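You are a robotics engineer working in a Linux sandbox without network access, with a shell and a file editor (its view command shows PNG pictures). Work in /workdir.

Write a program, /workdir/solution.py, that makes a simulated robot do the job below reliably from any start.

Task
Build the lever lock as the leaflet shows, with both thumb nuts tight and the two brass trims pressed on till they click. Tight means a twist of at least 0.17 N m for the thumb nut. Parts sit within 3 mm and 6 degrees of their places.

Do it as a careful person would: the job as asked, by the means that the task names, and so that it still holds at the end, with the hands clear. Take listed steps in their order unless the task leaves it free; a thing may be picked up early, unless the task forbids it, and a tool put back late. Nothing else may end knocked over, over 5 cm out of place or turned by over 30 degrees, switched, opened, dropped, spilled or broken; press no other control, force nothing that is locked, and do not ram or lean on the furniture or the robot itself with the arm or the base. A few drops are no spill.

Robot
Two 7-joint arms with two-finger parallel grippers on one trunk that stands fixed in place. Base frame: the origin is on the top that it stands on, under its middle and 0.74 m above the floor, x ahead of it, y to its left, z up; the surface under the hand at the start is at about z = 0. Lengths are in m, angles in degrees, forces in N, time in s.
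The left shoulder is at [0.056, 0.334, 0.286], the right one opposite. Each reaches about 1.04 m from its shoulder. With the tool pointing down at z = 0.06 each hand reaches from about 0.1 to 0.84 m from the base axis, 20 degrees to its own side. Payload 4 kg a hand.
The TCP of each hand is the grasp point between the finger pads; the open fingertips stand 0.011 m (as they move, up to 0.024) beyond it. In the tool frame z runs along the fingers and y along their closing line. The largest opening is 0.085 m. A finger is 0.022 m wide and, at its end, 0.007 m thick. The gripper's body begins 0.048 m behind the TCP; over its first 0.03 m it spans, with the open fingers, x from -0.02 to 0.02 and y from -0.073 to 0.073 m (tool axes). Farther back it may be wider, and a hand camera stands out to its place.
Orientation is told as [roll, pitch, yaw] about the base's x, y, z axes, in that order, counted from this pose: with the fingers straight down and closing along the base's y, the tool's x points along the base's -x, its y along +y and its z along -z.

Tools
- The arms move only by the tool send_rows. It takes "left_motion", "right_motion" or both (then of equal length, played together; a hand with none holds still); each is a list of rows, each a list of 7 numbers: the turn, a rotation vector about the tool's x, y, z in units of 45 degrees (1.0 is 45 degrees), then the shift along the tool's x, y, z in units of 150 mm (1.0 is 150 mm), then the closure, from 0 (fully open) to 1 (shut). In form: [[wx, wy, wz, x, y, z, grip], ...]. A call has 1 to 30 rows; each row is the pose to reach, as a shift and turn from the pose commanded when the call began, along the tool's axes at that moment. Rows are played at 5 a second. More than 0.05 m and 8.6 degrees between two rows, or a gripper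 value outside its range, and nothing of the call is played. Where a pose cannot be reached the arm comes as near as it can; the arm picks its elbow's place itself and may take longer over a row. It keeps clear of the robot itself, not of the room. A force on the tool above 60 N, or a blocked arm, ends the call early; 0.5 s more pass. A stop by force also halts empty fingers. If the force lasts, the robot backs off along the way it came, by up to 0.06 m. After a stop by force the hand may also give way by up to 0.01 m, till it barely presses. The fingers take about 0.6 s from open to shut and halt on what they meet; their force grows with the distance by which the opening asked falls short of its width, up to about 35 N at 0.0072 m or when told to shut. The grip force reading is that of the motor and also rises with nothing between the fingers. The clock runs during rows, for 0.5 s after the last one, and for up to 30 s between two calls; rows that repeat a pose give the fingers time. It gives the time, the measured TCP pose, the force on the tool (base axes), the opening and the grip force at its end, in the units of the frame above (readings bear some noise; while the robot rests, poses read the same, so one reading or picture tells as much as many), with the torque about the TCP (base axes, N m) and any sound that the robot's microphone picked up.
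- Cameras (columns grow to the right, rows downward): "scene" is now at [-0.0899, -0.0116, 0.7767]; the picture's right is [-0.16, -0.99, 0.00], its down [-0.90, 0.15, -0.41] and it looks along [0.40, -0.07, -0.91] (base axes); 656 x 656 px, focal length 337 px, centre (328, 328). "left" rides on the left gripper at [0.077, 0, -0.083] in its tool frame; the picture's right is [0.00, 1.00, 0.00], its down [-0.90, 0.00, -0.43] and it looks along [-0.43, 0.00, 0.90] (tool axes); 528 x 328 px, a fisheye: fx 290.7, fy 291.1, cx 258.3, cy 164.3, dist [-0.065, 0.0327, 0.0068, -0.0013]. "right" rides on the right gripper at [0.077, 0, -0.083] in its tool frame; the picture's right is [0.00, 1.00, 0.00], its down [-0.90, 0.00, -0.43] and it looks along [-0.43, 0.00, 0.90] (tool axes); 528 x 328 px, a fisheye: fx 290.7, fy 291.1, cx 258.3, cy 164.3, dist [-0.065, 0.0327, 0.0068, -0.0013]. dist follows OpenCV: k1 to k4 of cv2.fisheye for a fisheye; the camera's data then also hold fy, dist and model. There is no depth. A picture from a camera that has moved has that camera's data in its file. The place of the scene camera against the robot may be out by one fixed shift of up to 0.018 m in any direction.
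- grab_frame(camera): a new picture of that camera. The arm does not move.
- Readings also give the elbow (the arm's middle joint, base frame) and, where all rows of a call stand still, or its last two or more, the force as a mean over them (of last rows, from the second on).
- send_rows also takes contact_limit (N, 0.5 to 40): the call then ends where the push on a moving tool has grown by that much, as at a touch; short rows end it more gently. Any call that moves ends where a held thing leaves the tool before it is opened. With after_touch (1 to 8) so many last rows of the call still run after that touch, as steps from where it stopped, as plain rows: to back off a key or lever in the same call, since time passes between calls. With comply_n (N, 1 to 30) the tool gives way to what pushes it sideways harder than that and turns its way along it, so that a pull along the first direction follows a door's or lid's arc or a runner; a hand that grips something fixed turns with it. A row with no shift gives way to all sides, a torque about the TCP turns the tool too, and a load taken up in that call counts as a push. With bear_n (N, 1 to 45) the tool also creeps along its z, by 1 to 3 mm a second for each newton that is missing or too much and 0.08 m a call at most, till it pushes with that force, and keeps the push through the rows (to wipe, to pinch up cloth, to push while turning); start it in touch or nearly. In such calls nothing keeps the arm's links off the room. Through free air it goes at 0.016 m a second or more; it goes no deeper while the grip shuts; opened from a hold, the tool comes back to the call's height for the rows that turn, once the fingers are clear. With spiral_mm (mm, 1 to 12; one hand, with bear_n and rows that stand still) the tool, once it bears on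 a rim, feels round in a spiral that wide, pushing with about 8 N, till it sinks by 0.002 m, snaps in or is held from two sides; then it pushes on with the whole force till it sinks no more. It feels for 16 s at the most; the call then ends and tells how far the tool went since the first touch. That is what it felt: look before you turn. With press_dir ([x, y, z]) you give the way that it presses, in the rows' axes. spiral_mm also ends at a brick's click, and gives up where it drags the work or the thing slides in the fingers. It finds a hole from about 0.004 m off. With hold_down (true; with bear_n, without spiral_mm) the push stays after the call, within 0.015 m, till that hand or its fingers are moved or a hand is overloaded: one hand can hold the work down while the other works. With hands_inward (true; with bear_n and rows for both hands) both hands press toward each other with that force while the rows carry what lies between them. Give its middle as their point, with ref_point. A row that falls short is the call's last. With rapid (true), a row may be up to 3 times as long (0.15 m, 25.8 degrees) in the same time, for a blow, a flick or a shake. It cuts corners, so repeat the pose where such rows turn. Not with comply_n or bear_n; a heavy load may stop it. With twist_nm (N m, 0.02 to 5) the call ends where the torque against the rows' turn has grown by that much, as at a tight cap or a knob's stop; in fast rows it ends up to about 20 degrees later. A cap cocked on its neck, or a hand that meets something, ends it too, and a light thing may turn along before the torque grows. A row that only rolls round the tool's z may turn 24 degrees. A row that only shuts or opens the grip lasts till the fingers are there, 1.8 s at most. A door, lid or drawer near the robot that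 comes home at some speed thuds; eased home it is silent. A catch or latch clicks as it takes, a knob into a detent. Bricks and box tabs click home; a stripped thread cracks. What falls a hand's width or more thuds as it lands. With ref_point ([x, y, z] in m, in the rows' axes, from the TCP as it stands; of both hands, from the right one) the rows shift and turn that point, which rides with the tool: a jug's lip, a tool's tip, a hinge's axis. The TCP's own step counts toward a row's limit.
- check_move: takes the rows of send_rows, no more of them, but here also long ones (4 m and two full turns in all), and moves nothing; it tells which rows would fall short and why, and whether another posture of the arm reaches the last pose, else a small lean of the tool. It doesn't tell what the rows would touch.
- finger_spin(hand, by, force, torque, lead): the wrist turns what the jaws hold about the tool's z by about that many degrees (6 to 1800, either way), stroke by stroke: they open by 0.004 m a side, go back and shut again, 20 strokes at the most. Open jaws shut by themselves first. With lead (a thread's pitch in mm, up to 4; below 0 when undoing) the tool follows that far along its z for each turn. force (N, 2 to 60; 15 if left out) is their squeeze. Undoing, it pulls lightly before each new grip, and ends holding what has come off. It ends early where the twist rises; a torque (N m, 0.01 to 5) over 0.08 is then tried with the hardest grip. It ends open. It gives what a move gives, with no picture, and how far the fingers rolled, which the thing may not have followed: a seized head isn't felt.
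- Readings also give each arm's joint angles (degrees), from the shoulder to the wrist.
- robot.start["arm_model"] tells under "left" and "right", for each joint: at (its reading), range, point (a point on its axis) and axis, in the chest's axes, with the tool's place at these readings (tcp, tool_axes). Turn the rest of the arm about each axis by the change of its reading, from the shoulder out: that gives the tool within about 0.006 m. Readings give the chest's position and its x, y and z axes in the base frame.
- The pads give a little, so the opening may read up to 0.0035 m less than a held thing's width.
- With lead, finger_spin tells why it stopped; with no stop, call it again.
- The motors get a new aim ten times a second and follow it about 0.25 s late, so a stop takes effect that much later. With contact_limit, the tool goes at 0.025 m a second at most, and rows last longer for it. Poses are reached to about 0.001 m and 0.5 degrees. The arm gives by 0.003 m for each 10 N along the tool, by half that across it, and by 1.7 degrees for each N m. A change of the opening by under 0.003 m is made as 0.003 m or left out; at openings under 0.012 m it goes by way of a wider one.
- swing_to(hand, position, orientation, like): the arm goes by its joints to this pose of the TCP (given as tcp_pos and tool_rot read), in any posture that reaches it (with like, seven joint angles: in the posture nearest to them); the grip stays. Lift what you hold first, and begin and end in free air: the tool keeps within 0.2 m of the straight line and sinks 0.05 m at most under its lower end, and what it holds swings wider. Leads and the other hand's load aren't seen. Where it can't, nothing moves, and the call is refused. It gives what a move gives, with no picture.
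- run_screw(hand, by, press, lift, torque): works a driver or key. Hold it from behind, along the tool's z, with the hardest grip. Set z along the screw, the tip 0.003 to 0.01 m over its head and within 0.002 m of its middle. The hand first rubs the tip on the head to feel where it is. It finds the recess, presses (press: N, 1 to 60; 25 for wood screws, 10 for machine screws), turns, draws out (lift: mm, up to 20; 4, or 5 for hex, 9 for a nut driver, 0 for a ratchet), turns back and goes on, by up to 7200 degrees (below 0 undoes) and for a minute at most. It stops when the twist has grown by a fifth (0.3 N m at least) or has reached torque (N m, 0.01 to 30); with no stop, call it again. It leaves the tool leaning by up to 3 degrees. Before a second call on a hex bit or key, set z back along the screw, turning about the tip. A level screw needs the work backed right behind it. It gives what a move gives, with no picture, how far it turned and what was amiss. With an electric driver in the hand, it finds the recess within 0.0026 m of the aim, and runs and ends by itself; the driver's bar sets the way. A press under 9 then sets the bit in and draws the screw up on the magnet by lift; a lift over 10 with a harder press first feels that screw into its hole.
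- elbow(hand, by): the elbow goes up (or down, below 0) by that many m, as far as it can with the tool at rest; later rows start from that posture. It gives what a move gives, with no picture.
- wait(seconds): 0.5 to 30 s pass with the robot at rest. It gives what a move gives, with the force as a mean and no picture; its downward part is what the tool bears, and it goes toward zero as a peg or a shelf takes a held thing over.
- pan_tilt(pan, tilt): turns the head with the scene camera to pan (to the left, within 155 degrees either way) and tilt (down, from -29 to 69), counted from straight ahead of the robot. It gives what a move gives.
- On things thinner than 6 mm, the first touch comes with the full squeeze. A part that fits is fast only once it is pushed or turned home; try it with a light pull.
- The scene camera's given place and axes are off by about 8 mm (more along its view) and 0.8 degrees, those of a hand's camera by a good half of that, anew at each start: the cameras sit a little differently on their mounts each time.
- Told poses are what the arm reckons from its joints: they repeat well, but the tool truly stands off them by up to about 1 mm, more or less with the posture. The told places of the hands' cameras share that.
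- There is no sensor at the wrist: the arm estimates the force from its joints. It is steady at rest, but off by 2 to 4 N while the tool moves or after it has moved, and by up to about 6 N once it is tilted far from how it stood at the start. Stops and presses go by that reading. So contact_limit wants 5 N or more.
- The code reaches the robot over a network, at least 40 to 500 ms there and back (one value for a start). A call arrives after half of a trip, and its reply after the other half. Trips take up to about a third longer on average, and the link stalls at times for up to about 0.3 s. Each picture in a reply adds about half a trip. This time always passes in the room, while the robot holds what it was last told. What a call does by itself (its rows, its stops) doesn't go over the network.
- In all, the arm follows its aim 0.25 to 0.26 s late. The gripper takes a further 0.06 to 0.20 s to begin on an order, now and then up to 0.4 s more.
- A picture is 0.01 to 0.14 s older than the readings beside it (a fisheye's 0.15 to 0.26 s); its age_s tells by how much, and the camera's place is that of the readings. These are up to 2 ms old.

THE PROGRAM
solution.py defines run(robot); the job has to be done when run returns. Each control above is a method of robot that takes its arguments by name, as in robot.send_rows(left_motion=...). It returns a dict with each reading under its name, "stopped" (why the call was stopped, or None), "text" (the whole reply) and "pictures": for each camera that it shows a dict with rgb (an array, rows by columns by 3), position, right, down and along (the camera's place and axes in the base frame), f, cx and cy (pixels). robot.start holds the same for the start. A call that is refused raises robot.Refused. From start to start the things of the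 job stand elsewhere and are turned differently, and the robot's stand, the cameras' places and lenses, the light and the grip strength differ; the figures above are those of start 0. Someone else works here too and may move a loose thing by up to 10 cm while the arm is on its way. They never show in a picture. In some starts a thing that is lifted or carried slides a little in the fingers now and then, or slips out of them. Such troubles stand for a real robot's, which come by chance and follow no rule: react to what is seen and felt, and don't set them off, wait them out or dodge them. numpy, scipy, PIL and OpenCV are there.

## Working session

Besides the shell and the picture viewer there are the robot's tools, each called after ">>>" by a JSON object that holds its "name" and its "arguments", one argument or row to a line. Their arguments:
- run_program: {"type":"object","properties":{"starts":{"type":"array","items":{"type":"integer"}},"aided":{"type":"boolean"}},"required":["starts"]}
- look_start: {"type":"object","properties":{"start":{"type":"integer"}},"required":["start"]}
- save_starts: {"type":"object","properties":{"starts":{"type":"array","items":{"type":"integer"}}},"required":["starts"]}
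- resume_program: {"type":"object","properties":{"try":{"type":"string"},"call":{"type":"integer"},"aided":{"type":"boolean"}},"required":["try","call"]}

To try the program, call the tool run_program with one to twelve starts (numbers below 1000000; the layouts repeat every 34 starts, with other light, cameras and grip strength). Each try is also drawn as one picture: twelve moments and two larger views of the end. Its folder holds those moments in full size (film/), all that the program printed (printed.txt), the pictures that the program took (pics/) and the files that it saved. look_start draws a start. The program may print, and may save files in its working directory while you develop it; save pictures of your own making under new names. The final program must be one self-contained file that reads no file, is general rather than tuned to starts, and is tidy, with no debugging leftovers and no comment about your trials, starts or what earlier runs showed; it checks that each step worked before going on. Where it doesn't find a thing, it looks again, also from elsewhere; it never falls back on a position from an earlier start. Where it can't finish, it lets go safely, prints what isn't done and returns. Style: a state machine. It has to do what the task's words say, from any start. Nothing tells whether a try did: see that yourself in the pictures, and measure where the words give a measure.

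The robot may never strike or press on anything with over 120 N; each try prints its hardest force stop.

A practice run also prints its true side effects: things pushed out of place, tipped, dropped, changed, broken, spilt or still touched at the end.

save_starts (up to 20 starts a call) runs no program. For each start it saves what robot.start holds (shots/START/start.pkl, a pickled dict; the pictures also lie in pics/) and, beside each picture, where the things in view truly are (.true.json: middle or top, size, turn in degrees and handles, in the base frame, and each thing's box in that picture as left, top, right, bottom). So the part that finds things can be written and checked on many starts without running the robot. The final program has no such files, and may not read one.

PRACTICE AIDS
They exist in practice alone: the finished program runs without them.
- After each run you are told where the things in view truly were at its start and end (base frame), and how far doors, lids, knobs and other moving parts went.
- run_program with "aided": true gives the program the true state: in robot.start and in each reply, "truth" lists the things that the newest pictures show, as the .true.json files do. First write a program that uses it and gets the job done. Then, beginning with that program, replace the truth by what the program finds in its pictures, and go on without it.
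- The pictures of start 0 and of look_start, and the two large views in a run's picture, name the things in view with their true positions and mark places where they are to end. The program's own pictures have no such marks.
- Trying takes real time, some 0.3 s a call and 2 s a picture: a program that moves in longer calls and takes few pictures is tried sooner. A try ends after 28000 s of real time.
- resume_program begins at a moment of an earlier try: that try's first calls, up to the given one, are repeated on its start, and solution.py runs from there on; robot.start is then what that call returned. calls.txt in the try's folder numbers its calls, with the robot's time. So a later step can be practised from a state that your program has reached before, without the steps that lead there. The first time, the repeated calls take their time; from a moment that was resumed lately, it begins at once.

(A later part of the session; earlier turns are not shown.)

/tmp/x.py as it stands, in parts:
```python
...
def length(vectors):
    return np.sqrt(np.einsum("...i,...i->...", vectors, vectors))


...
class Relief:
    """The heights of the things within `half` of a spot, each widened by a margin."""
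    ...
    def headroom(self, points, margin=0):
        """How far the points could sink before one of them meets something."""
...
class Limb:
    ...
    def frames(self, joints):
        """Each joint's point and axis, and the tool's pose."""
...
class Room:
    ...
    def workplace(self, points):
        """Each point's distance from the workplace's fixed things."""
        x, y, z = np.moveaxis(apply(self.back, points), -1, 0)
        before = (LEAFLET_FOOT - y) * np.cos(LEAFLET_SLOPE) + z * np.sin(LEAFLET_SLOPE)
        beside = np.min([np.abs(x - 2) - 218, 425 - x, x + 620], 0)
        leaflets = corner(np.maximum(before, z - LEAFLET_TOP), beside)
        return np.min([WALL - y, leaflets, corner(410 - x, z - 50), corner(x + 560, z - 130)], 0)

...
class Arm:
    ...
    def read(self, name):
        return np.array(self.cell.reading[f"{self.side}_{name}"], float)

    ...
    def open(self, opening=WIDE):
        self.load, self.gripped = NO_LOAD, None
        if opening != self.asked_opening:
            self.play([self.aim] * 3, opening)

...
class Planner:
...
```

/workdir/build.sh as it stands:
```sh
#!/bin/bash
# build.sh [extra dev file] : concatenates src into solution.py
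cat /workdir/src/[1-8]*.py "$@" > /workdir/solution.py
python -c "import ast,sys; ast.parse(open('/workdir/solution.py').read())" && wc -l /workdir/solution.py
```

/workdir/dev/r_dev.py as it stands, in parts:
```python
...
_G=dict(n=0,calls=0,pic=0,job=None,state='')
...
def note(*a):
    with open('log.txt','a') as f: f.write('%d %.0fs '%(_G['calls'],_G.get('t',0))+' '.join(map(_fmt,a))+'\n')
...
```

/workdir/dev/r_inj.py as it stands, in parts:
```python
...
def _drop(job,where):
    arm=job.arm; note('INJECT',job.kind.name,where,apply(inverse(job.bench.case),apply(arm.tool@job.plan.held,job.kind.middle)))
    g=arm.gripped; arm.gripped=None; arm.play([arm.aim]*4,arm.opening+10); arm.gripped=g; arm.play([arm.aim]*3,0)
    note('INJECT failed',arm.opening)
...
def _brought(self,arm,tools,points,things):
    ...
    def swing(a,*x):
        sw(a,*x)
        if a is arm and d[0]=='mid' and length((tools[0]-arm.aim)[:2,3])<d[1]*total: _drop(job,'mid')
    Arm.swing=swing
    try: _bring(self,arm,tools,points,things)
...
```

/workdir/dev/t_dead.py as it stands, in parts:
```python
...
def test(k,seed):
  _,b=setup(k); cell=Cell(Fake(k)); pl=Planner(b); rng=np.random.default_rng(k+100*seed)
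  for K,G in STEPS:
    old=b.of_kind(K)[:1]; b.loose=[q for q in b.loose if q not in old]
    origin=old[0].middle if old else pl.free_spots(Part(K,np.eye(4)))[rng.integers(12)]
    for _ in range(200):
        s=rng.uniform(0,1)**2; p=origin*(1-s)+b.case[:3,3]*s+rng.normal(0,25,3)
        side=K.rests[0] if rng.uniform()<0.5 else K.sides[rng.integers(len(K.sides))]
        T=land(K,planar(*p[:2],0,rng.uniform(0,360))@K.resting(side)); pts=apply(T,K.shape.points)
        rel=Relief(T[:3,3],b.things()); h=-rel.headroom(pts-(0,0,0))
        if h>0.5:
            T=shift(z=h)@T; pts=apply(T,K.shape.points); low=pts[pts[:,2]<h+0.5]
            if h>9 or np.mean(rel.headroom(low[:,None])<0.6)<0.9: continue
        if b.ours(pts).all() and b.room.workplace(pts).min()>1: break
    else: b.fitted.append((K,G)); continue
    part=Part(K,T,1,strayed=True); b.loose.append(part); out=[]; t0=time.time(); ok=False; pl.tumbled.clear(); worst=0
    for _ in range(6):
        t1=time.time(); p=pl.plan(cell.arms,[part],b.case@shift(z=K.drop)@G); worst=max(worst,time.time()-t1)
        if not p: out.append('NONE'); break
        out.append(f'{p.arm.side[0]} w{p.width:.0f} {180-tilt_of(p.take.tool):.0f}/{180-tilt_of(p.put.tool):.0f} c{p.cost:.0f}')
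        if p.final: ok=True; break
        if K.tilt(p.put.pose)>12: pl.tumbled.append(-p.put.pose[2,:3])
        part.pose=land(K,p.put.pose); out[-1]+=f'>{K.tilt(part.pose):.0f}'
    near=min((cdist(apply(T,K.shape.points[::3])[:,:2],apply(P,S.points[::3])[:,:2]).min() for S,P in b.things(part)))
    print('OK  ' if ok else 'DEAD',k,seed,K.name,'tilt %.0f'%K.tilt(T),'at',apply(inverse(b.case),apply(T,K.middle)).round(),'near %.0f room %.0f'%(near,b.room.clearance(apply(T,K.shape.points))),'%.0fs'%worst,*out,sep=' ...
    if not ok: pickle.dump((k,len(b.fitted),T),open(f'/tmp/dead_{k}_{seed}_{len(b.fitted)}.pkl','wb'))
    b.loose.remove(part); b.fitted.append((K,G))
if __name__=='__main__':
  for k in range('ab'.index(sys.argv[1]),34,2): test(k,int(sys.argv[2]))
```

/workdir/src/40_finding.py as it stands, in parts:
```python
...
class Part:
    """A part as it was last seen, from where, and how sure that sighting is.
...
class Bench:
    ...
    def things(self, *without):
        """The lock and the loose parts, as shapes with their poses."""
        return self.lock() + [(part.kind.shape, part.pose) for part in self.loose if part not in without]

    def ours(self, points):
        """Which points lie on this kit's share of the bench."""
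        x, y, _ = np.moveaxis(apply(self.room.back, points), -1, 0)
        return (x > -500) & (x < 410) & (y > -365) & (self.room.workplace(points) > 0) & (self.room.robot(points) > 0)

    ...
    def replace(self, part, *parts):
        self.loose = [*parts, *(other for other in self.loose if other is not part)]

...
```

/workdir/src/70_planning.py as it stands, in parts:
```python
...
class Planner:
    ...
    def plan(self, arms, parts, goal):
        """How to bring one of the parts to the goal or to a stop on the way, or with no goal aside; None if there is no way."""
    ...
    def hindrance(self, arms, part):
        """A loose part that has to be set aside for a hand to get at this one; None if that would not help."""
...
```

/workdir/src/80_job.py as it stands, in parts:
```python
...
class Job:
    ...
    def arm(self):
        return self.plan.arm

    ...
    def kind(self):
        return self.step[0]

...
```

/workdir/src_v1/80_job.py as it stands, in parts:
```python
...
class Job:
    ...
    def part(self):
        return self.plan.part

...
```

View /workdir/v/m.png

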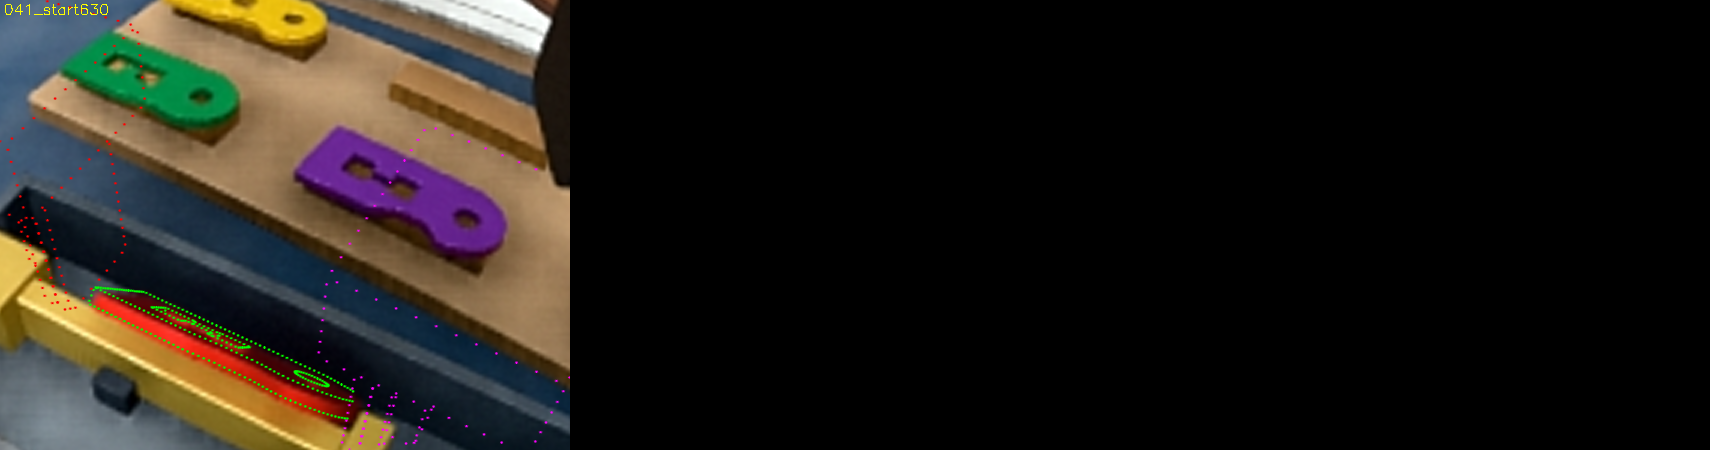

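```bash
cd /workdir; python - <<'EOF'
s=open('dev/t_dead.py').read()
s=s.replace("for _ in range(200):","for _ in range(600):")
s=s.replace("        if b.ours(pts).all() and b.room.workplace(pts).min()>1: break","        if b.ours(pts).all() and b.room.workplace(pts).min()>1 and Relief(T[:3,3],b.things()).headroom(pts,7)<-1: break")
s=s.replace("part=Part(K,T,1,strayed=True);","part=Part(K,T,1,strayed=True); part.views=[0,0]; moved=[];")
s=s.replace("        if not p: out.append('NONE'); break","""        if not p:
            h=pl.hindrance(cell.arms,part); q=h and pl.plan(cell.arms,[h],None)
            if q: out.append('aside '+h.kind.name); moved.append((h,h.pose)); h.pose=q.put.pose; continue
            out.append('NONE'); break""")
s=s.replace("    b.loose.remove(part); b.fitted","    for h,P in moved[::-1]: h.pose=P\n    b.loose.remove(part); b.fitted")
s=s.replace("for k in range('ab'.index(sys.argv[1]),34,2)","for k in np.random.default_rng(int(sys.argv[2])).permutation(34)['ab'.index(sys.argv[1])::2]")
open('dev/t_near.py','w').write(s)
EOF
(timeout 420 python dev/t_near.py a 7 > /tmp/near_a.txt 2>&1 &) ; timeout 420 python dev/t_near.py b 7 > /tmp/near_b.txt 2>&1; cat /tmp/near_?.txt | cut -c1-4 | sort | uniq -c; grep -hv "^OK" /tmp/near_?.txt | cut -c1-170; grep -h aside /tmp/near_?.txt | cut -c1-170
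```

```text
    225 OK  
```

```bash
cd /workdir; cat > dev/r_v14.py <<'EOF'


# ---- forced dead ends, and an early end ----
_FORCED=dict(n=0)
_plan0,_hind0=Planner.plan,Planner.hindrance
def _at(job): return _START not in (637,638,643) and _START%3<2 and len(job.bench.fitted)==(1,3,4,10,12,2,11,0)[(_START//3)%8]
def _plan1(self,arms,parts,goal):
    if _at(_G['job']) and goal is not None and _FORCED['n']<2+_START%3:
        _FORCED['n']+=1; note('FORCED no plan'); return None
    return _plan0(self,arms,parts,goal)
def _hind1(self,arms,part):
    return None if _at(_G['job']) and _START%3==1 else _hind0(self,arms,part)
Planner.plan,Planner.hindrance=_plan1,_hind1
_DROPS={s:(_R.choice(['lift','mid','mid','mid']),_R.uniform(0.15,0.95)) for s in range(14) if (s+_START)%4==0 and _START!=643}
def STOP(job,name): return bool(job.bench) and len(job.bench.fitted)>=14
EOF
python dev/final.py /tmp/x.py && rm -rf src_v14 && cp -r src src_v14 && ./build.sh dev/r_dev.py dev/r_inj.py dev/r_v14.py; grep -n "def bring" -A32 src/60_arm.py; du -sh runs
```

```text
undefined: set()
unused: []
unread attrs: []
2949 lines; longest 145 over 130: 11 over 120: 85
3126 /workdir/solution.py
198:    def bring(self, arm, tools, points, things):
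199-        """Like `travel`, for a hand whose load, with these points, is to stay low over the things on the bench."""
200-        path = self.room.stance(arm.limb, tools)
201-        ends = np.array([arm.aim[:3, 3], tools[0][:3, 3]])
202-        relief = Relief(ends.mean(0), things, length(ends[1] - ends[0]) / 2 + 350)
203-        route = path and self.room.skim(arm.limb, arm.joints, path[0], arm.load, points, relief)
204-        if not route or not self.make_way(self.other(arm), np.concatenate([route[1], *(arm_balls(arm.limb, joints) for joints in path)])):
205-            note("high carry")
206-            return self.travel(arm, [raised(tools[0], arm.load), *tools])
207-        stops = route[0]
208-        arm.move(shift(z=max(0, arm.limb.frames(stops[0])[2][2, 3] - arm.aim[2, 3])) @ arm.aim, step=8)
209-        for joints in stops[1:]:
210-            arm.swing(joints)
211-
212-    def make_way(self, arm, swept):
213-        """Parks the arm clear of the swept balls, if it is among them; tells whether it is clear now."""
214-        enough = min(35, ball_gap(arm.balls[:1], swept) - 8)
215-        if ball_gap(arm.balls, swept) > enough:
216-            return True
217-        arm.rise()
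218-        spots = []
219-        for bearing, radius, height in itertools.product(range(-160, 161, 16), (130, 200, 300, 420, 560), (340, 480)):
220-            joints = self.room.tucked(arm.limb, np.r_[bearing, 20, 0, 90, 0, 70, arm.joints[6]], radius, height)
221-            balls = arm_balls(arm.limb, joints, arm.load)
222-            gap = ball_gap(balls, swept)
223-            if gap > enough and self.room.gap(balls) > 20 and arm.limb.within(joints):
224-                behind = any(self.room.gap(arm_balls(arm.limb, share)) < 0 for share in np.linspace(joints, [0, *joints[1:]], 12))
225-                spots.append((np.abs(joints - arm.joints).max() - 0.4 * min(gap, 250) + 150 * behind, joints))
226-        spots = [joints for _, joints in sorted(spots, key=lambda spot: spot[0])]
227-        for joints, effort in (*zip(spots[:20], itertools.repeat(0)), *zip(spots[:9:4], itertools.repeat(1000))):
228-            route = self.room.route(arm.limb, arm.joints, joints, arm.load, self.other(arm).balls, effort)
229-            if route:
230-                for stop in route[0]:
69G	runs
```

```bash
cd /workdir; python - <<'EOF'
s=open('dev/r_inj.py').read()
s=s.replace("""        sw(a,*x)
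        if a is arm and d[0]=='mid' and length((tools[0]-arm.aim)[:2,3])<d[1]*total: _drop(job,'mid')
""","""        if a is arm and d[0]=='mid':
            for q in np.linspace(arm.joints,x[0],30)[2:]:
                if length((tools[0]-arm.limb.frames(q)[2])[:2,3])<d[1]*total: Arm.swing=sw; sw(a,q); _drop(job,'mid')
        sw(a,*x)
""")
open('dev/r_inj.py','w').write(s)
EOF
./build.sh dev/r_dev.py dev/r_inj.py dev/r_v14.py; du -sh runs/04[12]_start63[0-9] | head -4; du -sh runs/041_start630/* | sort -h | tail -3; du -csh runs/*/st | tail -1;  du -csh runs/*/p[0-9]*.pkl | tail -1; du -csh runs/*/pics | tail -1; du -s runs/* | sort -n | tail -5; df -h /workdir
```

```text
3128 /workdir/solution.py
529M	runs/041_start630
937M	runs/041_start631
1011M	runs/041_start632
765M	runs/041_start633
2.4M	runs/041_start630/film
14M	runs/041_start630/pics
481M	runs/041_start630/st
59G	total
5.5G	total
1.7G	total
1285556	runs/034_start435
1342848	runs/035_start443
1371052	runs/039_start609
1452692	runs/034_start439
3404020	runs/035_start454
Filesystem      Size  Used Avail Use% Mounted on
/dev/vda        252G   70G   12G  87% /
```

```bash
cd /workdir; rm -rf runs/03[0-9]_start*/st; df -h /workdir | tail -1
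```

```text
/dev/vda        252G   27G   55G  33% /
```

>>> {"name": "run_program", "arguments": {
  "starts": [643,637,638,644,645,646,648,649,651,652,654,657]
}}

```text
start 643: the simulator could not run this start; take another

start 637: the simulator could not run this start; take another

start 638: the simulator could not run this start; take another

start 644: the simulator could not run this start; take another

start 645: the simulator could not run this start; take another

start 646: the simulator could not run this start; take another

start 648: the program ran to its end; ended at 1122 s after 606 calls; force stops 0; side effects: none; picture: runs/043_start648/film.png
truly, at the start (base frame, m): latch bolt middle [0.336, 0.681, 0.009], turned -82.0 degrees; latch spring middle [0.311, -0.039, 0.007], turned -52.0 degrees; latch follower middle [0.147, 0.608, 0.011], turned 153.0 degrees; snib slide middle [0.306, 0.585, 0.01], turned -100.0 degrees; dead bolt middle [0.244, 0.516, 0.012], turned -32.0 degrees; red lever plate middle [0.417, 0.334, 0.018], turned -89.0 degrees; blue lever plate middle [0.362, 0.239, 0.018], turned -89.0 degrees; yellow lever plate middle [0.415, 0.428, 0.018], turned -89.0 degrees; green lever plate middle [0.359, 0.427, 0.018], turned -89.0 degrees; purple lever plate middle [0.361, 0.333, 0.018], turned -89.0 degrees; key barrel middle [0.411, 0.689, 0.011], turned -50.0 degrees; spacer sleeve middle [0.2, 0.176, 0.013], turned -156.0 degrees; spacer sleeve middle [0.26, 0.237, 0.013], turned 113.0 degrees; clear lock plate middle [0.084, 0.167, 0.009], turned 1.0 degrees; spindle knob middle [0.503, 0.092, 0.034], turned -1.0 degrees; lever key middle [0.408, 0.144, 0.044], turned -84.0 degrees
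truly, at the end (base frame, m): latch bolt middle [0.274, 0.372, 0.031], turned -90.0 degrees; latch spring middle [0.278, 0.29, 0.029], turned -89.0 degrees; latch follower middle [0.245, 0.315, 0.033], turned -90.0 degrees; snib slide middle [0.211, 0.265, 0.032], turned -90.0 degrees; dead bolt middle [0.235, 0.385, 0.034], turned -90.0 degrees; red lever plate middle [0.235, 0.368, 0.028], turned -90.0 degrees; blue lever plate middle [0.235, 0.367, 0.032], turned -90.0 degrees; yellow lever plate middle [0.235, 0.367, 0.036], turned -90.0 degrees; green lever plate middle [0.235, 0.367, 0.04], turned -90.0 degrees; purple lever plate middle [0.235, 0.367, 0.044], turned -90.0 degrees; key barrel middle [0.209, 0.361, 0.033], turned -90.0 degrees; spacer sleeve middle [0.204, 0.396, 0.035], turned -81.0 degrees; spacer sleeve middle [0.255, 0.28, 0.035], turned 123.0 degrees; clear lock plate middle [0.243, 0.341, 0.056], turned -90.0 degrees; spindle knob middle [0.503, 0.092, 0.034], turned -1.0 degrees; lever key middle [0.408, 0.144, 0.044], turned -84.0 degrees
spring: it slipped out of the right hand
dead bolt: it slipped out of the left hand
green lever: it slipped out of the left hand
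key barrel: it slipped out of the left hand

start 649: the program ran to its end; ended at 1159 s after 627 calls; force stops 0; side effects: none; picture: runs/043_start649/film.png
truly, at the start (base frame, m): latch bolt middle [0.378, 0.769, 0.009], turned -12.0 degrees; latch spring middle [0.159, 0.392, 0.007], turned 168.0 degrees; latch follower middle [0.27, 0.686, 0.011], turned -130.0 degrees; snib slide middle [0.337, 0.631, 0.01], turned 43.0 degrees; dead bolt middle [0.057, 0.623, 0.012], turned -147.0 degrees; red lever plate middle [0.477, 0.372, 0.018], turned -97.0 degrees; blue lever plate middle [0.411, 0.285, 0.018], turned -97.0 degrees; yellow lever plate middle [0.488, 0.465, 0.018], turned -97.0 degrees; green lever plate middle [0.432, 0.472, 0.018], turned -97.0 degrees; purple lever plate middle [0.421, 0.378, 0.018], turned -97.0 degrees; key barrel middle [0.208, 0.538, 0.011], turned 68.0 degrees; spacer sleeve middle [0.319, 0.284, 0.013], turned -97.0 degrees; spacer sleeve middle [0.488, 0.157, 0.013], turned -5.0 degrees; clear lock plate middle [0.197, 0.105, 0.009], turned 1.0 degrees; spindle knob middle [0.597, 0.08, 0.034], turned 129.0 degrees; lever key middle [0.423, 0.183, 0.044], turned -86.0 degrees
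truly, at the end (base frame, m): latch bolt middle [0.324, 0.422, 0.031], turned -90.0 degrees; latch spring middle [0.328, 0.34, 0.029], turned -90.0 degrees; latch follower middle [0.295, 0.365, 0.033], turned -90.0 degrees; snib slide middle [0.261, 0.315, 0.032], turned -90.0 degrees; dead bolt middle [0.286, 0.436, 0.034], turned -90.0 degrees; red lever plate middle [0.286, 0.418, 0.028], turned -91.0 degrees; blue lever plate middle [0.285, 0.417, 0.032], turned -91.0 degrees; yellow lever plate middle [0.286, 0.417, 0.036], turned -91.0 degrees; green lever plate middle [0.286, 0.417, 0.04], turned -91.0 degrees; purple lever plate middle [0.286, 0.417, 0.044], turned -92.0 degrees; key barrel middle [0.26, 0.411, 0.033], turned -89.0 degrees; spacer sleeve middle [0.305, 0.33, 0.035], turned -90.0 degrees; spacer sleeve middle [0.254, 0.446, 0.035], turned 6.0 degrees; clear lock plate middle [0.293, 0.39, 0.056], turned -90.0 degrees; spindle knob middle [0.597, 0.08, 0.034], turned 129.0 degrees; lever key middle [0.423, 0.183, 0.044], turned -86.0 degrees
follower: it slipped out of the left hand
yellow lever: it slipped out of the left hand
sleeve: it slipped out of the right hand

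start 651: the program ran to its end; ended at 1309 s after 679 calls; force stops 0; side effects: none; picture: runs/043_start651/film.png
truly, at the start (base frame, m): latch bolt middle [0.539, 0.604, 0.009], turned 125.0 degrees; latch spring middle [0.473, 0.142, 0.007], turned -109.0 degrees; latch follower middle [0.288, 0.597, 0.011], turned -147.0 degrees; snib slide middle [0.346, 0.432, 0.01], turned 130.0 degrees; dead bolt middle [0.42, 0.53, 0.012], turned 92.0 degrees; red lever plate middle [0.479, 0.316, 0.018], turned -97.0 degrees; blue lever plate middle [0.411, 0.23, 0.018], turned -97.0 degrees; yellow lever plate middle [0.491, 0.409, 0.018], turned -97.0 degrees; green lever plate middle [0.435, 0.416, 0.018], turned -97.0 degrees; purple lever plate middle [0.423, 0.323, 0.018], turned -97.0 degrees; key barrel middle [0.322, 0.706, 0.011], turned -94.0 degrees; spacer sleeve middle [0.385, -0.067, 0.013], turned 64.0 degrees; spacer sleeve middle [0.265, 0.16, 0.013], turned -153.0 degrees; clear lock plate middle [0.219, -0.005, 0.009], turned 36.0 degrees; spindle knob middle [0.433, 0.001, 0.042], turned -36.0 degrees; lever key middle [0.484, 0.074, 0.044], turned -94.0 degrees
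truly, at the end (base frame, m): latch bolt middle [0.324, 0.322, 0.031], turned -90.0 degrees; latch spring middle [0.328, 0.24, 0.029], turned 90.0 degrees; latch follower middle [0.295, 0.265, 0.033], turned -90.0 degrees; snib slide middle [0.261, 0.214, 0.032], turned -90.0 degrees; dead bolt middle [0.285, 0.335, 0.034], turned -90.0 degrees; red lever plate middle [0.285, 0.317, 0.028], turned -91.0 degrees; blue lever plate middle [0.285, 0.317, 0.032], turned -91.0 degrees; yellow lever plate middle [0.285, 0.317, 0.036], turned -90.0 degrees; green lever plate middle [0.286, 0.317, 0.04], turned -90.0 degrees; purple lever plate middle [0.286, 0.317, 0.044], turned -91.0 degrees; key barrel middle [0.259, 0.311, 0.033], turned -91.0 degrees; spacer sleeve middle [0.253, 0.346, 0.035], turned 138.0 degrees; spacer sleeve middle [0.305, 0.23, 0.035], turned -138.0 degrees; clear lock plate middle [0.294, 0.289, 0.056], turned -90.0 degrees; spindle knob middle [0.433, 0.001, 0.042], turned -36.0 degrees; thumb nut middle [0.359, 0.568, 0.012], turned 125.0 degrees
latch bolt: it slipped out of the left hand
latch bolt: it slipped out of the left hand
thumb nut: it slipped out of the left hand
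follower: it slipped out of the left hand
red lever: it slipped out of the right hand
purple lever: it slipped out of the right hand
clear plate: it slipped out of the right hand

start 652: the program ran to its end; ended at 1470 s after 747 calls; force stops 0; side effects: none; picture: runs/043_start652/film.png
truly, at the start (base frame, m): latch bolt middle [0.317, 0.114, 0.009], turned -136.0 degrees; latch spring middle [0.355, -0.352, 0.007], turned -131.0 degrees; latch follower middle [0.116, 0.233, 0.011], turned 59.0 degrees; snib slide middle [0.277, 0.015, 0.01], turned 146.0 degrees; dead bolt middle [0.103, 0.171, 0.012], turned -4.0 degrees; red lever plate middle [0.484, -0.112, 0.018], turned -94.0 degrees; blue lever plate middle [0.421, -0.202, 0.018], turned -94.0 degrees; yellow lever plate middle [0.492, -0.018, 0.018], turned -94.0 degrees; green lever plate middle [0.436, -0.014, 0.018], turned -94.0 degrees; purple lever plate middle [0.428, -0.108, 0.018], turned -94.0 degrees; key barrel middle [0.222, 0.11, 0.011], turned -39.0 degrees; spacer sleeve middle [0.173, -0.122, 0.013], turned 64.0 degrees; spacer sleeve middle [0.362, -0.236, 0.013], turned -58.0 degrees; clear lock plate middle [0.216, -0.391, 0.009], turned -126.0 degrees; spindle knob middle [0.458, -0.48, 0.034], turned -22.0 degrees; lever key middle [0.471, -0.315, 0.044], turned -90.0 degrees
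truly, at the end (base frame, m): latch bolt middle [0.324, -0.077, 0.031], turned -90.0 degrees; latch spring middle [0.328, -0.16, 0.029], turned -89.0 degrees; latch follower middle [0.295, -0.135, 0.033], turned -89.0 degrees; snib slide middle [0.261, -0.185, 0.032], turned -89.0 degrees; dead bolt middle [0.285, -0.065, 0.034], turned -90.0 degrees; red lever plate middle [0.285, -0.083, 0.028], turned -90.0 degrees; blue lever plate middle [0.285, -0.083, 0.032], turned -90.0 degrees; yellow lever plate middle [0.285, -0.083, 0.036], turned -90.0 degrees; green lever plate middle [0.285, -0.083, 0.04], turned -90.0 degrees; purple lever plate middle [0.285, -0.083, 0.044], turned -90.0 degrees; key barrel middle [0.259, -0.088, 0.033], turned -91.0 degrees; spacer sleeve middle [0.305, -0.17, 0.035], turned 37.0 degrees; spacer sleeve middle [0.253, -0.055, 0.035], turned -64.0 degrees; clear lock plate middle [0.293, -0.11, 0.056], turned -90.0 degrees; spindle knob middle [0.458, -0.48, 0.034], turned -22.0 degrees; lever key middle [0.471, -0.315, 0.044], turned -90.0 degrees
spring: it slipped out of the right hand
latch bolt: it slipped out of the right hand
follower: the fingers met something beside it
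dead bolt: it slipped out of the right hand
dead bolt: the left arm was stopped on its way
dead bolt: it slipped out of the right hand
green lever: it slipped out of the left hand
key barrel: it slipped out of the right hand

start 654: the simulator could not run this start; take another

start 657: the simulator could not run this start; take another
```

```bash
cd /workdir; ls -d runs/043*; for r in runs/043_*; do echo "== $r: $(ls $r | wc -l) files; $(tail -1 $r/log.txt 2>/dev/null | cut -c1-150)"; done; free -m; df -h /workdir | tail -1; uptime
```

```text
runs/043_start637
runs/043_start638
runs/043_start643
runs/043_start644
runs/043_start645
runs/043_start646
runs/043_start648
runs/043_start649
runs/043_start651
runs/043_start652
runs/043_start654
runs/043_start657
== runs/043_start637: 58 files; 263 510s >> carry 7
== runs/043_start638: 50 files; 253 465s >> release 5
== runs/043_start643: 43 files; 244 485s >> carry 5
== runs/043_start644: 50 files; 217 457s >> release 5
== runs/043_start645: 53 files; 227 465s >> approach 3
== runs/043_start646: 55 files; 213 472s >> approach 4
== runs/043_start648: 124 files; 606 1121s >> choose 14
== runs/043_start649: 128 files; 627 1158s >> choose 14
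== runs/043_start651: 140 files; 679 1309s >> choose 14
== runs/043_start652: 157 files; 747 1470s >> choose 14
== runs/043_start654: 50 files; 259 465s >> approach 4
== runs/043_start657: 57 files; 198 428s >> approach 3
               total        used        free      shared  buff/cache   available
Mem:            3984         324        3720          13         127        3660
Swap:              0           0           0
/dev/vda        252G   34G   48G  41% /
 05:01:11 up 13:32,  0 users,  load average: 0.00, 0.00, 1.26
```

```bash
cd /workdir; for r in runs/043_*; do echo "== $r"; grep -E "FORCED|no plan|INJECT|TROUBLE|EXCEPTION|resurvey|cpu|examined|REFUSED" $r/log.txt 2>/dev/null | cut -c1-130; done | head -190
```

```text
== runs/043_start637
2 15s cpu 24.59
10 56s cpu 13.54
113 238s INJECT follower lift [-299.98 82.05 32.12]
115 241s TROUBLE carry it slipped out of the right hand
124 251s examined 0.68 [376.57 191.67 11.46] [0.89 1.47 0.41] 1.35 [337.99 64.59]
243 426s INJECT yellow lever mid [-81.11 153.18 34.07]
245 429s TROUBLE carry it slipped out of the left hand
254 440s examined 0.73 [448.37 -28.03 16.26] [2.47 0.64 -5.90] 26.92 [173.30 27.45]
263 510s cpu 81.34
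== runs/043_start638
2 14s cpu 14.87
19 72s cpu 22.55
128 266s INJECT snib lift [-179.86 110.60 30.00]
130 270s TROUBLE carry it slipped out of the left hand
140 284s examined 0.85 [406.50 567.76 9.87] [1.52 -1.62 -0.16] 0.00 [292.39 124.68]
== runs/043_start643
2 27s cpu 21.87
12 77s cpu 21.36
== runs/043_start644
2 14s cpu 18.75
10 50s cpu 14.27
19 79s INJECT spring lift [251.12 273.15 26.41]
21 82s TROUBLE carry it slipped out of the left hand
29 95s examined 0.65 [663.97 265.16 6.49] [1.10 0.22 0.06] 0.02 [313.21 23.82]
162 348s INJECT dead bolt mid [-187.60 54.41 63.02]
164 352s TROUBLE carry it slipped out of the right hand
173 366s examined 0.92 [240.08 50.58 12.60] [16.64 2.88 0.10] 0.47 [143.29 10.22]
== runs/043_start645
2 13s cpu 22.15
26 99s cpu 30.33
26 99s FORCED no plan
26 99s no plan False
32 107s examined 0.74 [539.61 15.58 6.36] [-0.66 -1.24 -0.04] 0.00 [83.31 39.48]
32 107s FORCED no plan
32 107s no plan knob
161 349s INJECT follower mid [-20.87 37.80 67.40]
163 352s TROUBLE carry it slipped out of the right hand
172 364s examined 0.67 [381.78 -3.46 23.60] [-7.73 -34.99 -25.70] 90.41 [54.76 166.42]
181 386s TROUBLE grasp the fingers met something beside it
190 399s examined 0.86 [371.00 -8.10 33.16] [-10.79 -4.77 9.56] 89.38 [64.63 126.49]
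227 465s examined 0.88 [383.15 -238.82 10.28] [13.31 -11.73 -11.30] 90.29 [240.04 119.45]
227 465s cpu 205.73
== runs/043_start646
3 18s cpu 20.89
21 85s cpu 19.08
21 85s FORCED no plan
21 85s no plan False
27 95s examined 0.63 [386.70 -128.79 6.31] [0.72 -0.49 -0.09] 0.02 [71.64 50.94]
27 95s FORCED no plan
27 95s no plan None
34 110s examined 0.66 [386.87 -129.02 6.43] [0.17 -0.24 0.12] 0.00 [71.63 49.79]
34 110s FORCED no plan
34 110s no plan None
34 110s >> resurvey 0
43 126s examined 0.56 [387.04 -128.00 6.33] [-0.31 1.28 -0.07] 0.00 [72.27 50.56]
128 299s INJECT snib mid [-18.07 85.70 67.00]
130 302s TROUBLE carry it slipped out of the left hand
139 315s examined 0.19 [351.96 -38.28 56.88] [-26.26 54.99 29.07] 6.92 [175.86 88.32]
139 315s cpu 9.05
147 336s examined 0.68 [454.48 -121.68 17.69] [0.36 0.07 -0.12] 0.28 [205.38 175.66]
213 472s cpu 194.59
== runs/043_start648
2 14s cpu 20.66
8 50s cpu 17.86
16 69s INJECT spring lift [380.13 67.33 26.06]
18 72s TROUBLE carry it slipped out of the right hand
27 84s examined 0.60 [301.60 -29.02 15.98] [-9.78 11.57 9.53] 90.00 [319.19 112.96]
38 108s examined 0.68 [303.44 -32.21 6.29] [-1.26 0.74 -0.09] 0.02 [323.04 40.75]
68 152s FORCED no plan
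68 152s no plan False
73 158s examined 0.88 [337.42 680.77 9.14] [0.69 -0.11 0.19] 0.32 [315.78 8.31]
73 158s FORCED no plan
73 158s no plan snib
244 437s INJECT dead bolt lift [-177.17 1.26 32.60]
246 440s TROUBLE carry it slipped out of the left hand
254 449s examined 0.79 [250.01 513.56 12.41] [5.41 -3.00 -0.18] 0.00 [131.62 59.58]
270 523s cpu 53.59
271 523s cpu 117.99
370 705s INJECT green lever mid [-57.09 41.40 65.03]
372 709s TROUBLE carry it slipped out of the left hand
380 721s examined 0.78 [280.00 391.83 43.69] [-4.97 -4.51 -5.19] 17.36 [51.24 19.88]
411 777s examined 0.90 [233.38 529.91 2.34] [0.21 0.61 0.34] 0.00 [167.53 43.93]
533 1000s INJECT key barrel mid [-292.36 169.84 41.80]
535 1004s TROUBLE carry it slipped out of the left hand
544 1017s examined 0.92 [411.72 632.54 11.00] [-1.00 0.36 -0.05] 0.32 [339.05 36.35]
== runs/043_start649
2 13s cpu 19.01
10 53s cpu 20.65
60 135s FORCED no plan
60 135s no plan False
67 144s examined 0.85 [376.95 769.73 9.39] [-0.80 -0.25 0.44] 2.21 [352.04 78.30]
67 144s FORCED no plan
67 144s no plan None
73 154s examined 0.83 [377.44 769.80 9.35] [0.48 0.07 -0.05] 0.39 [352.18 78.32]
73 154s FORCED no plan
73 154s no plan None
73 154s >> resurvey 1
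83 173s examined 0.75 [377.58 769.60 8.95] [-0.22 -0.08 0.00] 0.00 [352.03 78.41]
163 306s INJECT follower mid [-131.37 40.73 64.78]
165 309s TROUBLE carry it slipped out of the left hand
173 319s examined 0.77 [346.60 523.56 11.27] [12.66 2.49 -8.04] 0.30 [169.25 18.90]
263 492s cpu 58.84
271 504s cpu 111.53
292 541s INJECT yellow lever mid [-63.32 119.44 58.90]
294 545s TROUBLE carry it slipped out of the left hand
303 560s examined 0.79 [380.35 458.46 2.29] [-32.57 5.74 -19.71] 179.44 [109.19 179.93]
344 639s examined 0.82 [130.62 487.43 2.24] [-2.60 -2.17 -9.47] 179.46 [173.24 179.92]
378 709s examined 0.86 [133.02 517.27 1.74] [-0.19 27.67 -29.35] 0.00 [185.47 179.58]
413 772s examined 0.84 [283.44 639.67 2.13] [0.22 0.07 0.13] 0.00 [225.23 89.86]
529 984s INJECT sleeve lift [106.21 26.28 32.95]
531 988s TROUBLE carry it slipped out of the right hand
540 1003s examined 0.87 [319.45 284.31 12.74] [0.16 0.92 0.37] 0.00 [52.37 0.68]
== runs/043_start651
2 13s cpu 19.70
12 61s cpu 17.45
65 174s INJECT latch bolt mid [-187.21 146.17 40.88]
67 177s TROUBLE carry it slipped out of the left hand
75 186s examined 0.89 [442.92 470.70 12.27] [3.81 -6.12 -16.32] 25.36 [191.12 95.74]
96 225s TROUBLE carry it slipped out of the left hand
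106 252s examined 0.87 [169.08 545.19 8.94] [4.22 3.80 -0.25] 0.91 [272.88 142.70]
170 358s FORCED no plan
170 358s no plan False
178 370s examined 0.66 [287.24 596.54 11.00] [0.36 -0.91 0.00] 0.00 [333.81 57.04]
178 370s FORCED no plan
178 370s no plan thumb nut
188 392s TROUBLE carry it slipped out of the left hand
200 411s TROUBLE carry it slipped out of the left hand
209 422s examined 0.77 [297.83 576.83 11.28] [-9.96 12.81 0.08] 0.22 [314.05 46.31]
261 580s cpu 85.43
262 580s cpu 88.11
293 632s examined 0.81 [220.41 596.09 12.59] [-2.22 -2.88 0.19] 0.51 [270.41 46.23]
335 710s INJECT red lever mid [-34.65 141.07 36.78]
337 713s TROUBLE carry it slipped out of the right hand
346 730s examined 0.84 [435.03 324.22 21.67] [0.65 0.77 -0.39] 1.49 [150.03 6.17]
459 930s INJECT purple lever lift [-32.89 130.12 38.78]
461 934s TROUBLE carry it slipped out of the right hand
470 950s examined 0.88 [422.80 322.85 18.07] [-0.31 0.72 0.07] 0.23 [140.08 8.01]
599 1166s examined 0.88 [283.68 449.94 11.00] [0.67 0.82 -0.00] 0.00 [142.75 46.12]
639 1241s INJECT clear plate mid [226.02 -48.64 38.71]
641 1245s TROUBLE carry it slipped out of the right hand
649 1256s examined 1.11 [245.54 63.35 8.48] [0.21 0.32 -0.15] 0.28 [235.46 100.34]
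== runs/043_start652
2 13s cpu 19.41
21 80s cpu 23.43
33 99s INJECT spring mid [163.72 61.25 41.89]
35 102s TROUBLE carry it slipped out of the right hand
43 112s examined 0.92 [357.69 -264.02 16.08] [3.33 9.34 9.09] 90.00 [108.99 91.10]
85 185s examined 0.82 [132.41 -194.29 6.26] [-0.65 -4.82 -8.12] 0.01 [199.96 45.89]
127 257s TROUBLE carry it slipped out of the right hand
135 266s examined 0.85 [327.31 78.53 9.21] [-1.52 4.75 -0.00] 0.45 [157.01 16.31]
190 354s FORCED no plan
190 354s no plan False
199 375s examined 0.78 [117.31 233.61 12.48] [1.09 -1.38 1.48] 1.96 [409.68 149.77]
199 375s FORCED no plan
199 375s no plan None
207 391s examined 0.86 [116.77 234.28 11.16] [-0.55 0.67 -1.32] 0.97 [410.58 149.80]
207 391s FORCED no plan
207 391s no plan None
207 391s >> resurvey 3
219 417s examined 0.79 [116.97 234.59 11.35] [1.18 0.16 0.35] 0.00 [410.77 147.72]
229 446s TROUBLE grasp the fingers met something beside it
237 465s examined 0.86 [116.98 233.96 11.53] [0.32 0.05 0.18] 0.21 [410.19 149.84]
264 572s cpu 92.66
265 572s cpu 84.78
288 621s INJECT dead bolt mid [-238.26 -132.20 43.78]
290 624s TROUBLE carry it slipped out of the right hand
300 640s examined 0.61 [165.24 131.66 13.45] [4.05 3.00 0.73] 100.02 [230.64 122.84]
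300 640s cpu 13.15
310 682s TROUBLE carry the left arm was stopped on its way
310 682s cpu 8.29
311 684s TROUBLE carry it slipped out of the right hand
320 695s examined 0.59 [167.86 126.06 18.34] [2.41 -4.84 4.77] 87.54 [224.11 132.59]
320 695s cpu 9.14
358 780s examined 0.89 [80.39 -157.16 12.47] [7.31 2.27 -16.20] 0.00 [226.00 163.20]
479 994s INJECT green lever mid [-70.13 101.23 60.40]
481 998s TROUBLE carry it slipped out of the left hand
490 1010s examined 0.91 [390.15 -39.36 2.45] [-3.45 0.27 0.45] 0.22 [119.54 4.06]
520 1065s examined 0.88 [312.91 80.60 2.04] [-0.35 0.21 0.04] 0.00 [169.46 45.10]
645 1284s INJECT key barrel mid [-72.54 -31.46 82.20]
647 1287s TROUBLE carry it slipped out of the right hand
656 1299s examined 0.82 [276.75 -43.83 53.14] [14.94 -6.80 -4.66] 67.62 [51.04 155.40]
691 1367s examined 0.94 [272.85 45.62 11.45] [-10.39 -4.79 -2.68] 0.38 [135.68 0.60]
== runs/043_start654
2 14s cpu 16.34
8 40s cpu 13.27
112 222s INJECT snib mid [-19.64 -17.46 72.32]
114 225s TROUBLE carry it slipped out of the right hand
123 236s examined 0.76 [261.79 334.98 33.91] [-14.40 25.21 -21.65] 88.12 [120.11 128.59]
159 302s examined 0.83 [253.89 453.59 10.17] [0.28 3.55 -2.00] 89.76 [239.87 115.59]
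```

```bash
cd /workdir; for r in runs/043_*; do echo "$r first $(stat -c %w $r/log.txt | cut -c12-19) last $(stat -c %y $r/log.txt | cut -c12-19) text $(stat -c %y $r/text.txt | cut -c12-19) $(ls $r | grep -v -E '^(o|p)[0-9]' | tr '\n' ' ')"; done; dmesg 2>/dev/null | tail -8; for r in runs/041_*; do echo "$(basename $r) $(grep -h cpu $r/log.txt | awk '{printf "%s ", $4}')"; done; for s in 645 646 654 657; do tail -7 runs/043_start$s/log.txt | cut -c1-150; echo; done; grep -B4 -A2 "cpu 117\|cpu 111" runs/043_start64[89]/log.txt | cut -c1-170
```

```text
runs/043_start637 first 03:29:25 last 03:56:53 text 03:56:05 aims.txt log.txt pics printed.txt solution.py st text.txt 
runs/043_start638 first 03:29:49 last 03:41:15 text 03:44:13 aims.txt log.txt pics printed.txt solution.py st text.txt 
runs/043_start643 first 03:29:22 last 03:43:54 text 03:41:27 aims.txt log.txt pics printed.txt solution.py st text.txt 
runs/043_start644 first 03:29:57 last 03:41:15 text 03:44:13 aims.txt log.txt pics printed.txt solution.py st text.txt 
runs/043_start645 first 03:29:03 last 04:15:11 text 03:41:01 aims.txt log.txt pics printed.txt solution.py st text.txt 
runs/043_start646 first 03:29:50 last 04:14:44 text 03:41:10 aims.txt log.txt pics printed.txt solution.py st text.txt 
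runs/043_start648 first 03:29:03 last 04:28:15 text 04:28:15 aims.txt calls.txt film film.png log.txt pics printed.txt solution.py st text.txt 
runs/043_start649 first 03:29:25 last 04:29:12 text 04:29:12 aims.txt calls.txt film film.png log.txt pics printed.txt solution.py st text.txt 
runs/043_start651 first 03:28:58 last 04:31:18 text 04:31:17 aims.txt calls.txt film film.png log.txt pics printed.txt solution.py st text.txt 
runs/043_start652 first 03:28:58 last 04:34:16 text 04:34:15 aims.txt calls.txt film film.png log.txt pics printed.txt solution.py st text.txt 
runs/043_start654 first 03:29:57 last 04:15:10 text 03:41:03 aims.txt log.txt pics printed.txt solution.py st text.txt 
runs/043_start657 first 03:29:23 last 04:14:43 text 03:40:45 aims.txt log.txt pics printed.txt solution.py st text.txt 
041_start610 18.24 19.97 33.13 
041_start612 18.93 23.13 9.40 
041_start627 19.06 18.16 8.20 9.39 
041_start628 18.33 16.87 9.55 
041_start629 20.35 16.57 
041_start630 15.38 27.50 
041_start631 21.61 28.53 9.63 
041_start632 19.40 15.28 78.62 9.30 
041_start633 18.48 20.28 
218 452s >> examine 3
227 465s identify [0.18 0.88]
227 465s examined 0.88 [383.15 -238.82 10.28] [13.31 -11.73 -11.30] 90.29 [240.04 119.45]
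227 465s >> choose 3
227 465s plan follower left 25.58 False 8.46 0.00 1.02 0.04 21.80 92.00
227 465s cpu 205.73
227 465s >> approach 3

212 472s >> inspect 3
213 472s sits 1.03 [0.41 -0.21 0.21] [0.06 -0.25 0.36]
213 472s >> note_done 3
213 472s >> choose 4
213 472s plan dead bolt right 4.24 True 0.00 0.00 1.35 0.10 28 0.00
213 472s cpu 194.59
213 472s >> approach 4

259 465s >> choose 4
259 465s FORCED no plan
259 465s no plan key barrel
259 465s >> choose 4
259 465s plan key barrel left 0.01 False 0.00 0.00 0.01 0.75 17.80 0.00
259 465s cpu 18.64
259 465s >> approach 4

192 421s >> examine 3
198 428s identify [0.04 0.53 0.73]
198 428s examined 0.73 [180.58 -88.48 19.66] [0.05 -33.15 8.64] 88.87 [123.61 122.16]
198 428s >> choose 3
198 428s plan follower left 7.33 False 4.96 55.00 2.17 6.77 21.80 29.00
198 428s cpu 210.47
198 428s >> approach 3

runs/043_start648/log.txt-270 523s cpu 53.59
runs/043_start648/log.txt-270 523s >> align 4
runs/043_start648/log.txt-271 523s held [0.80 0.49 0.57 0.45]
runs/043_start648/log.txt-271 523s align 0.63 [-0.23 0.49 -0.12] held [-0.32 0.09 -0.19] [-0.62 0.47 -0.02]
runs/043_start648/log.txt:271 523s cpu 117.99
runs/043_start648/log.txt-271 523s >> insert 4
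runs/043_start648/log.txt-274 543s insert [-0.10 0.03 -0.24] [1.10 -0.10 -1.70]
--
runs/043_start649/log.txt-261 459s down [0.03 -0.28 -0.27] 36 35.50
runs/043_start649/log.txt-262 461s closed 26.00 26 [-2.80 0.40 -1.40]
runs/043_start649/log.txt-263 492s cpu 58.84
runs/043_start649/log.txt-263 492s >> carry 6
runs/043_start649/log.txt:271 504s cpu 111.53
runs/043_start649/log.txt-271 504s >> align 6
runs/043_start649/log.txt-272 504s held [0.85 0.58 0.58 0.55]
```

```bash
cd /workdir; awk '$1>=296 && $1<=360' runs/043_start652/log.txt | cut -c1-190; echo; awk '$1>=208 && $1<=240' runs/043_start652/log.txt | cut -c1-150; echo; awk '$1>=170 && $1<=212' runs/043_start651/log.txt | cut -c1-150
```

```text
300 640s identify [0.26 0.61 0.53 0.18]
300 640s examined 0.61 [165.24 131.66 13.45] [4.05 3.00 0.73] 100.02 [230.64 122.84]
300 640s cpu 13.15
300 640s >> choose 4
300 640s plan dead bolt right 4.38 False 11.89 42.00 2.19 4.74 17.60 48.00
300 640s >> approach 4
304 662s close look 0.59 [-0.39 0.14 -0.68] [0.04 0.71 0.13] 2
304 662s >> grasp 4
307 670s down [-0.55 0.35 0.21] 27.60 27.20
308 671s closed 17.90 17.60 [0.40 1.20 1.70]
309 673s >> carry 4
310 682s !! swing_to stopped (right hand): the held thing left the tool; the commanded pose is now the measured one []
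310 682s TROUBLE carry the left arm was stopped on its way
310 682s cpu 8.29
310 682s >> recover 4
310 682s >> set_down 4
310 682s >> carry 4
311 684s TROUBLE carry it slipped out of the right hand
311 684s >> note_slip 4
313 687s >> choose 4
313 687s >> examine 4
320 695s identify [0.29 0.59 0.44]
320 695s examined 0.59 [167.86 126.06 18.34] [2.41 -4.84 4.77] 87.54 [224.11 132.59]
320 695s cpu 9.14
320 695s >> choose 4
320 695s plan dead bolt right 3.12 False 2.50 55.00 1.04 6.17 17.60 35.00
320 695s >> approach 4
324 720s close look 0.54 [-0.77 0.35 -0.82] [0.77 1.54 -0.07] 2
324 720s >> grasp 4
327 728s down [-0.56 -0.02 -0.94] 27.60 27.20
328 730s closed 17.90 17.60 [1.00 0.20 1.20]
329 731s >> carry 4
343 755s >> insert 4
345 758s insert [0.42 -0.13 -2.14] [2.10 2.80 -4.20]
345 758s >> release 4
350 766s >> choose 4
350 766s >> examine 4
358 780s identify [0.28 0.89]
358 780s examined 0.89 [80.39 -157.16 12.47] [7.31 2.27 -16.20] 0.00 [226.00 163.20]
358 780s >> choose 4
358 780s plan dead bolt left 5.38 True 0.00 0.00 1.23 0.15 5 0.00
358 780s >> approach 4

212 403s scan 621 146 []
212 403s >> choose 3
212 403s >> examine 3
219 417s identify [0.76 0.79]
219 417s examined 0.79 [116.97 234.59 11.35] [1.18 0.16 0.35] 0.00 [410.77 147.72]
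219 417s >> choose 3
219 417s plan follower right 6.26 True 0.00 0.00 5.44 0.81 21.80 0.00
219 417s >> approach 3
225 442s close look 0.76 [-0.56 -0.04 0.00] [0.00 0.00 1.12] 2
225 442s >> grasp 3
229 446s down [0.11 -0.22 103.48] 31.80 31.20
229 446s closed 31.20 21.80
229 446s TROUBLE grasp the fingers met something beside it
229 446s >> recover 3
230 447s >> choose 3
230 447s >> examine 3
237 465s identify [0.80 0.86]
237 465s examined 0.86 [116.98 233.96 11.53] [0.32 0.05 0.18] 0.21 [410.19 149.84]
237 465s >> choose 3
237 465s plan follower right 6.58 True 0.21 0.00 5.43 1.15 21.80 0.00
237 465s >> approach 3

170 358s sits 1.19 [-0.08 -0.16 0.01] [0.17 -0.14 -0.60]
170 358s >> note_done 2
170 358s >> choose 3
170 358s FORCED no plan
170 358s no plan False
170 358s >> choose 3
170 358s >> examine 3
178 370s identify [0.66 0.64]
178 370s examined 0.66 [287.24 596.54 11.00] [0.36 -0.91 0.00] 0.00 [333.81 57.04]
178 370s >> choose 3
178 370s FORCED no plan
178 370s no plan thumb nut
178 370s >> choose 3
178 370s plan thumb nut left 0.00 False 0.00 0.00 0.00 0.74 23.40 0.00
178 370s >> approach 3
182 382s close look 0.90 [0.07 -0.55 0.00] [-0.00 0.00 -7.87] 0
182 382s >> grasp 3
185 387s down [-0.17 0.09 -0.09] 33.40 33.50
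186 389s closed 22.90 23.40 [-1.70 -0.90 2.10]
187 390s >> carry 3
188 392s !! send_rows stopped in row 2 (left hand): the held thing left the tool; the commanded pose is now the measured one []
188 392s TROUBLE carry it slipped out of the left hand
188 392s >> note_slip 3
190 394s >> choose 3
190 394s plan follower left 1.74 True 5.00 5.00 0.54 1.20 21.80 0.00
190 394s >> approach 3
193 400s close look 0.62 [-0.03 -0.48 0.00] [-0.00 0.00 -1.20] 2
193 400s >> grasp 3
196 406s down [-0.26 0.11 0.19] 31.80 32.00
197 407s closed 20.80 21.80 [-1.30 0.00 -0.20]
198 409s >> carry 3
200 411s !! swing_to stopped (left hand): the held thing left the tool; the commanded pose is now the measured one []
200 411s TROUBLE carry it slipped out of the left hand
200 411s >> note_slip 3
202 414s >> choose 3
202 414s >> examine 3
209 422s identify [0.20 0.77]
209 422s examined 0.77 [297.83 576.83 11.28] [-9.96 12.81 0.08] 0.22 [314.05 46.31]
209 422s >> choose 3
209 422s plan follower left 1.72 True 5.01 5.00 0.52 1.20 21.80 0.00
209 422s >> approach 3
```

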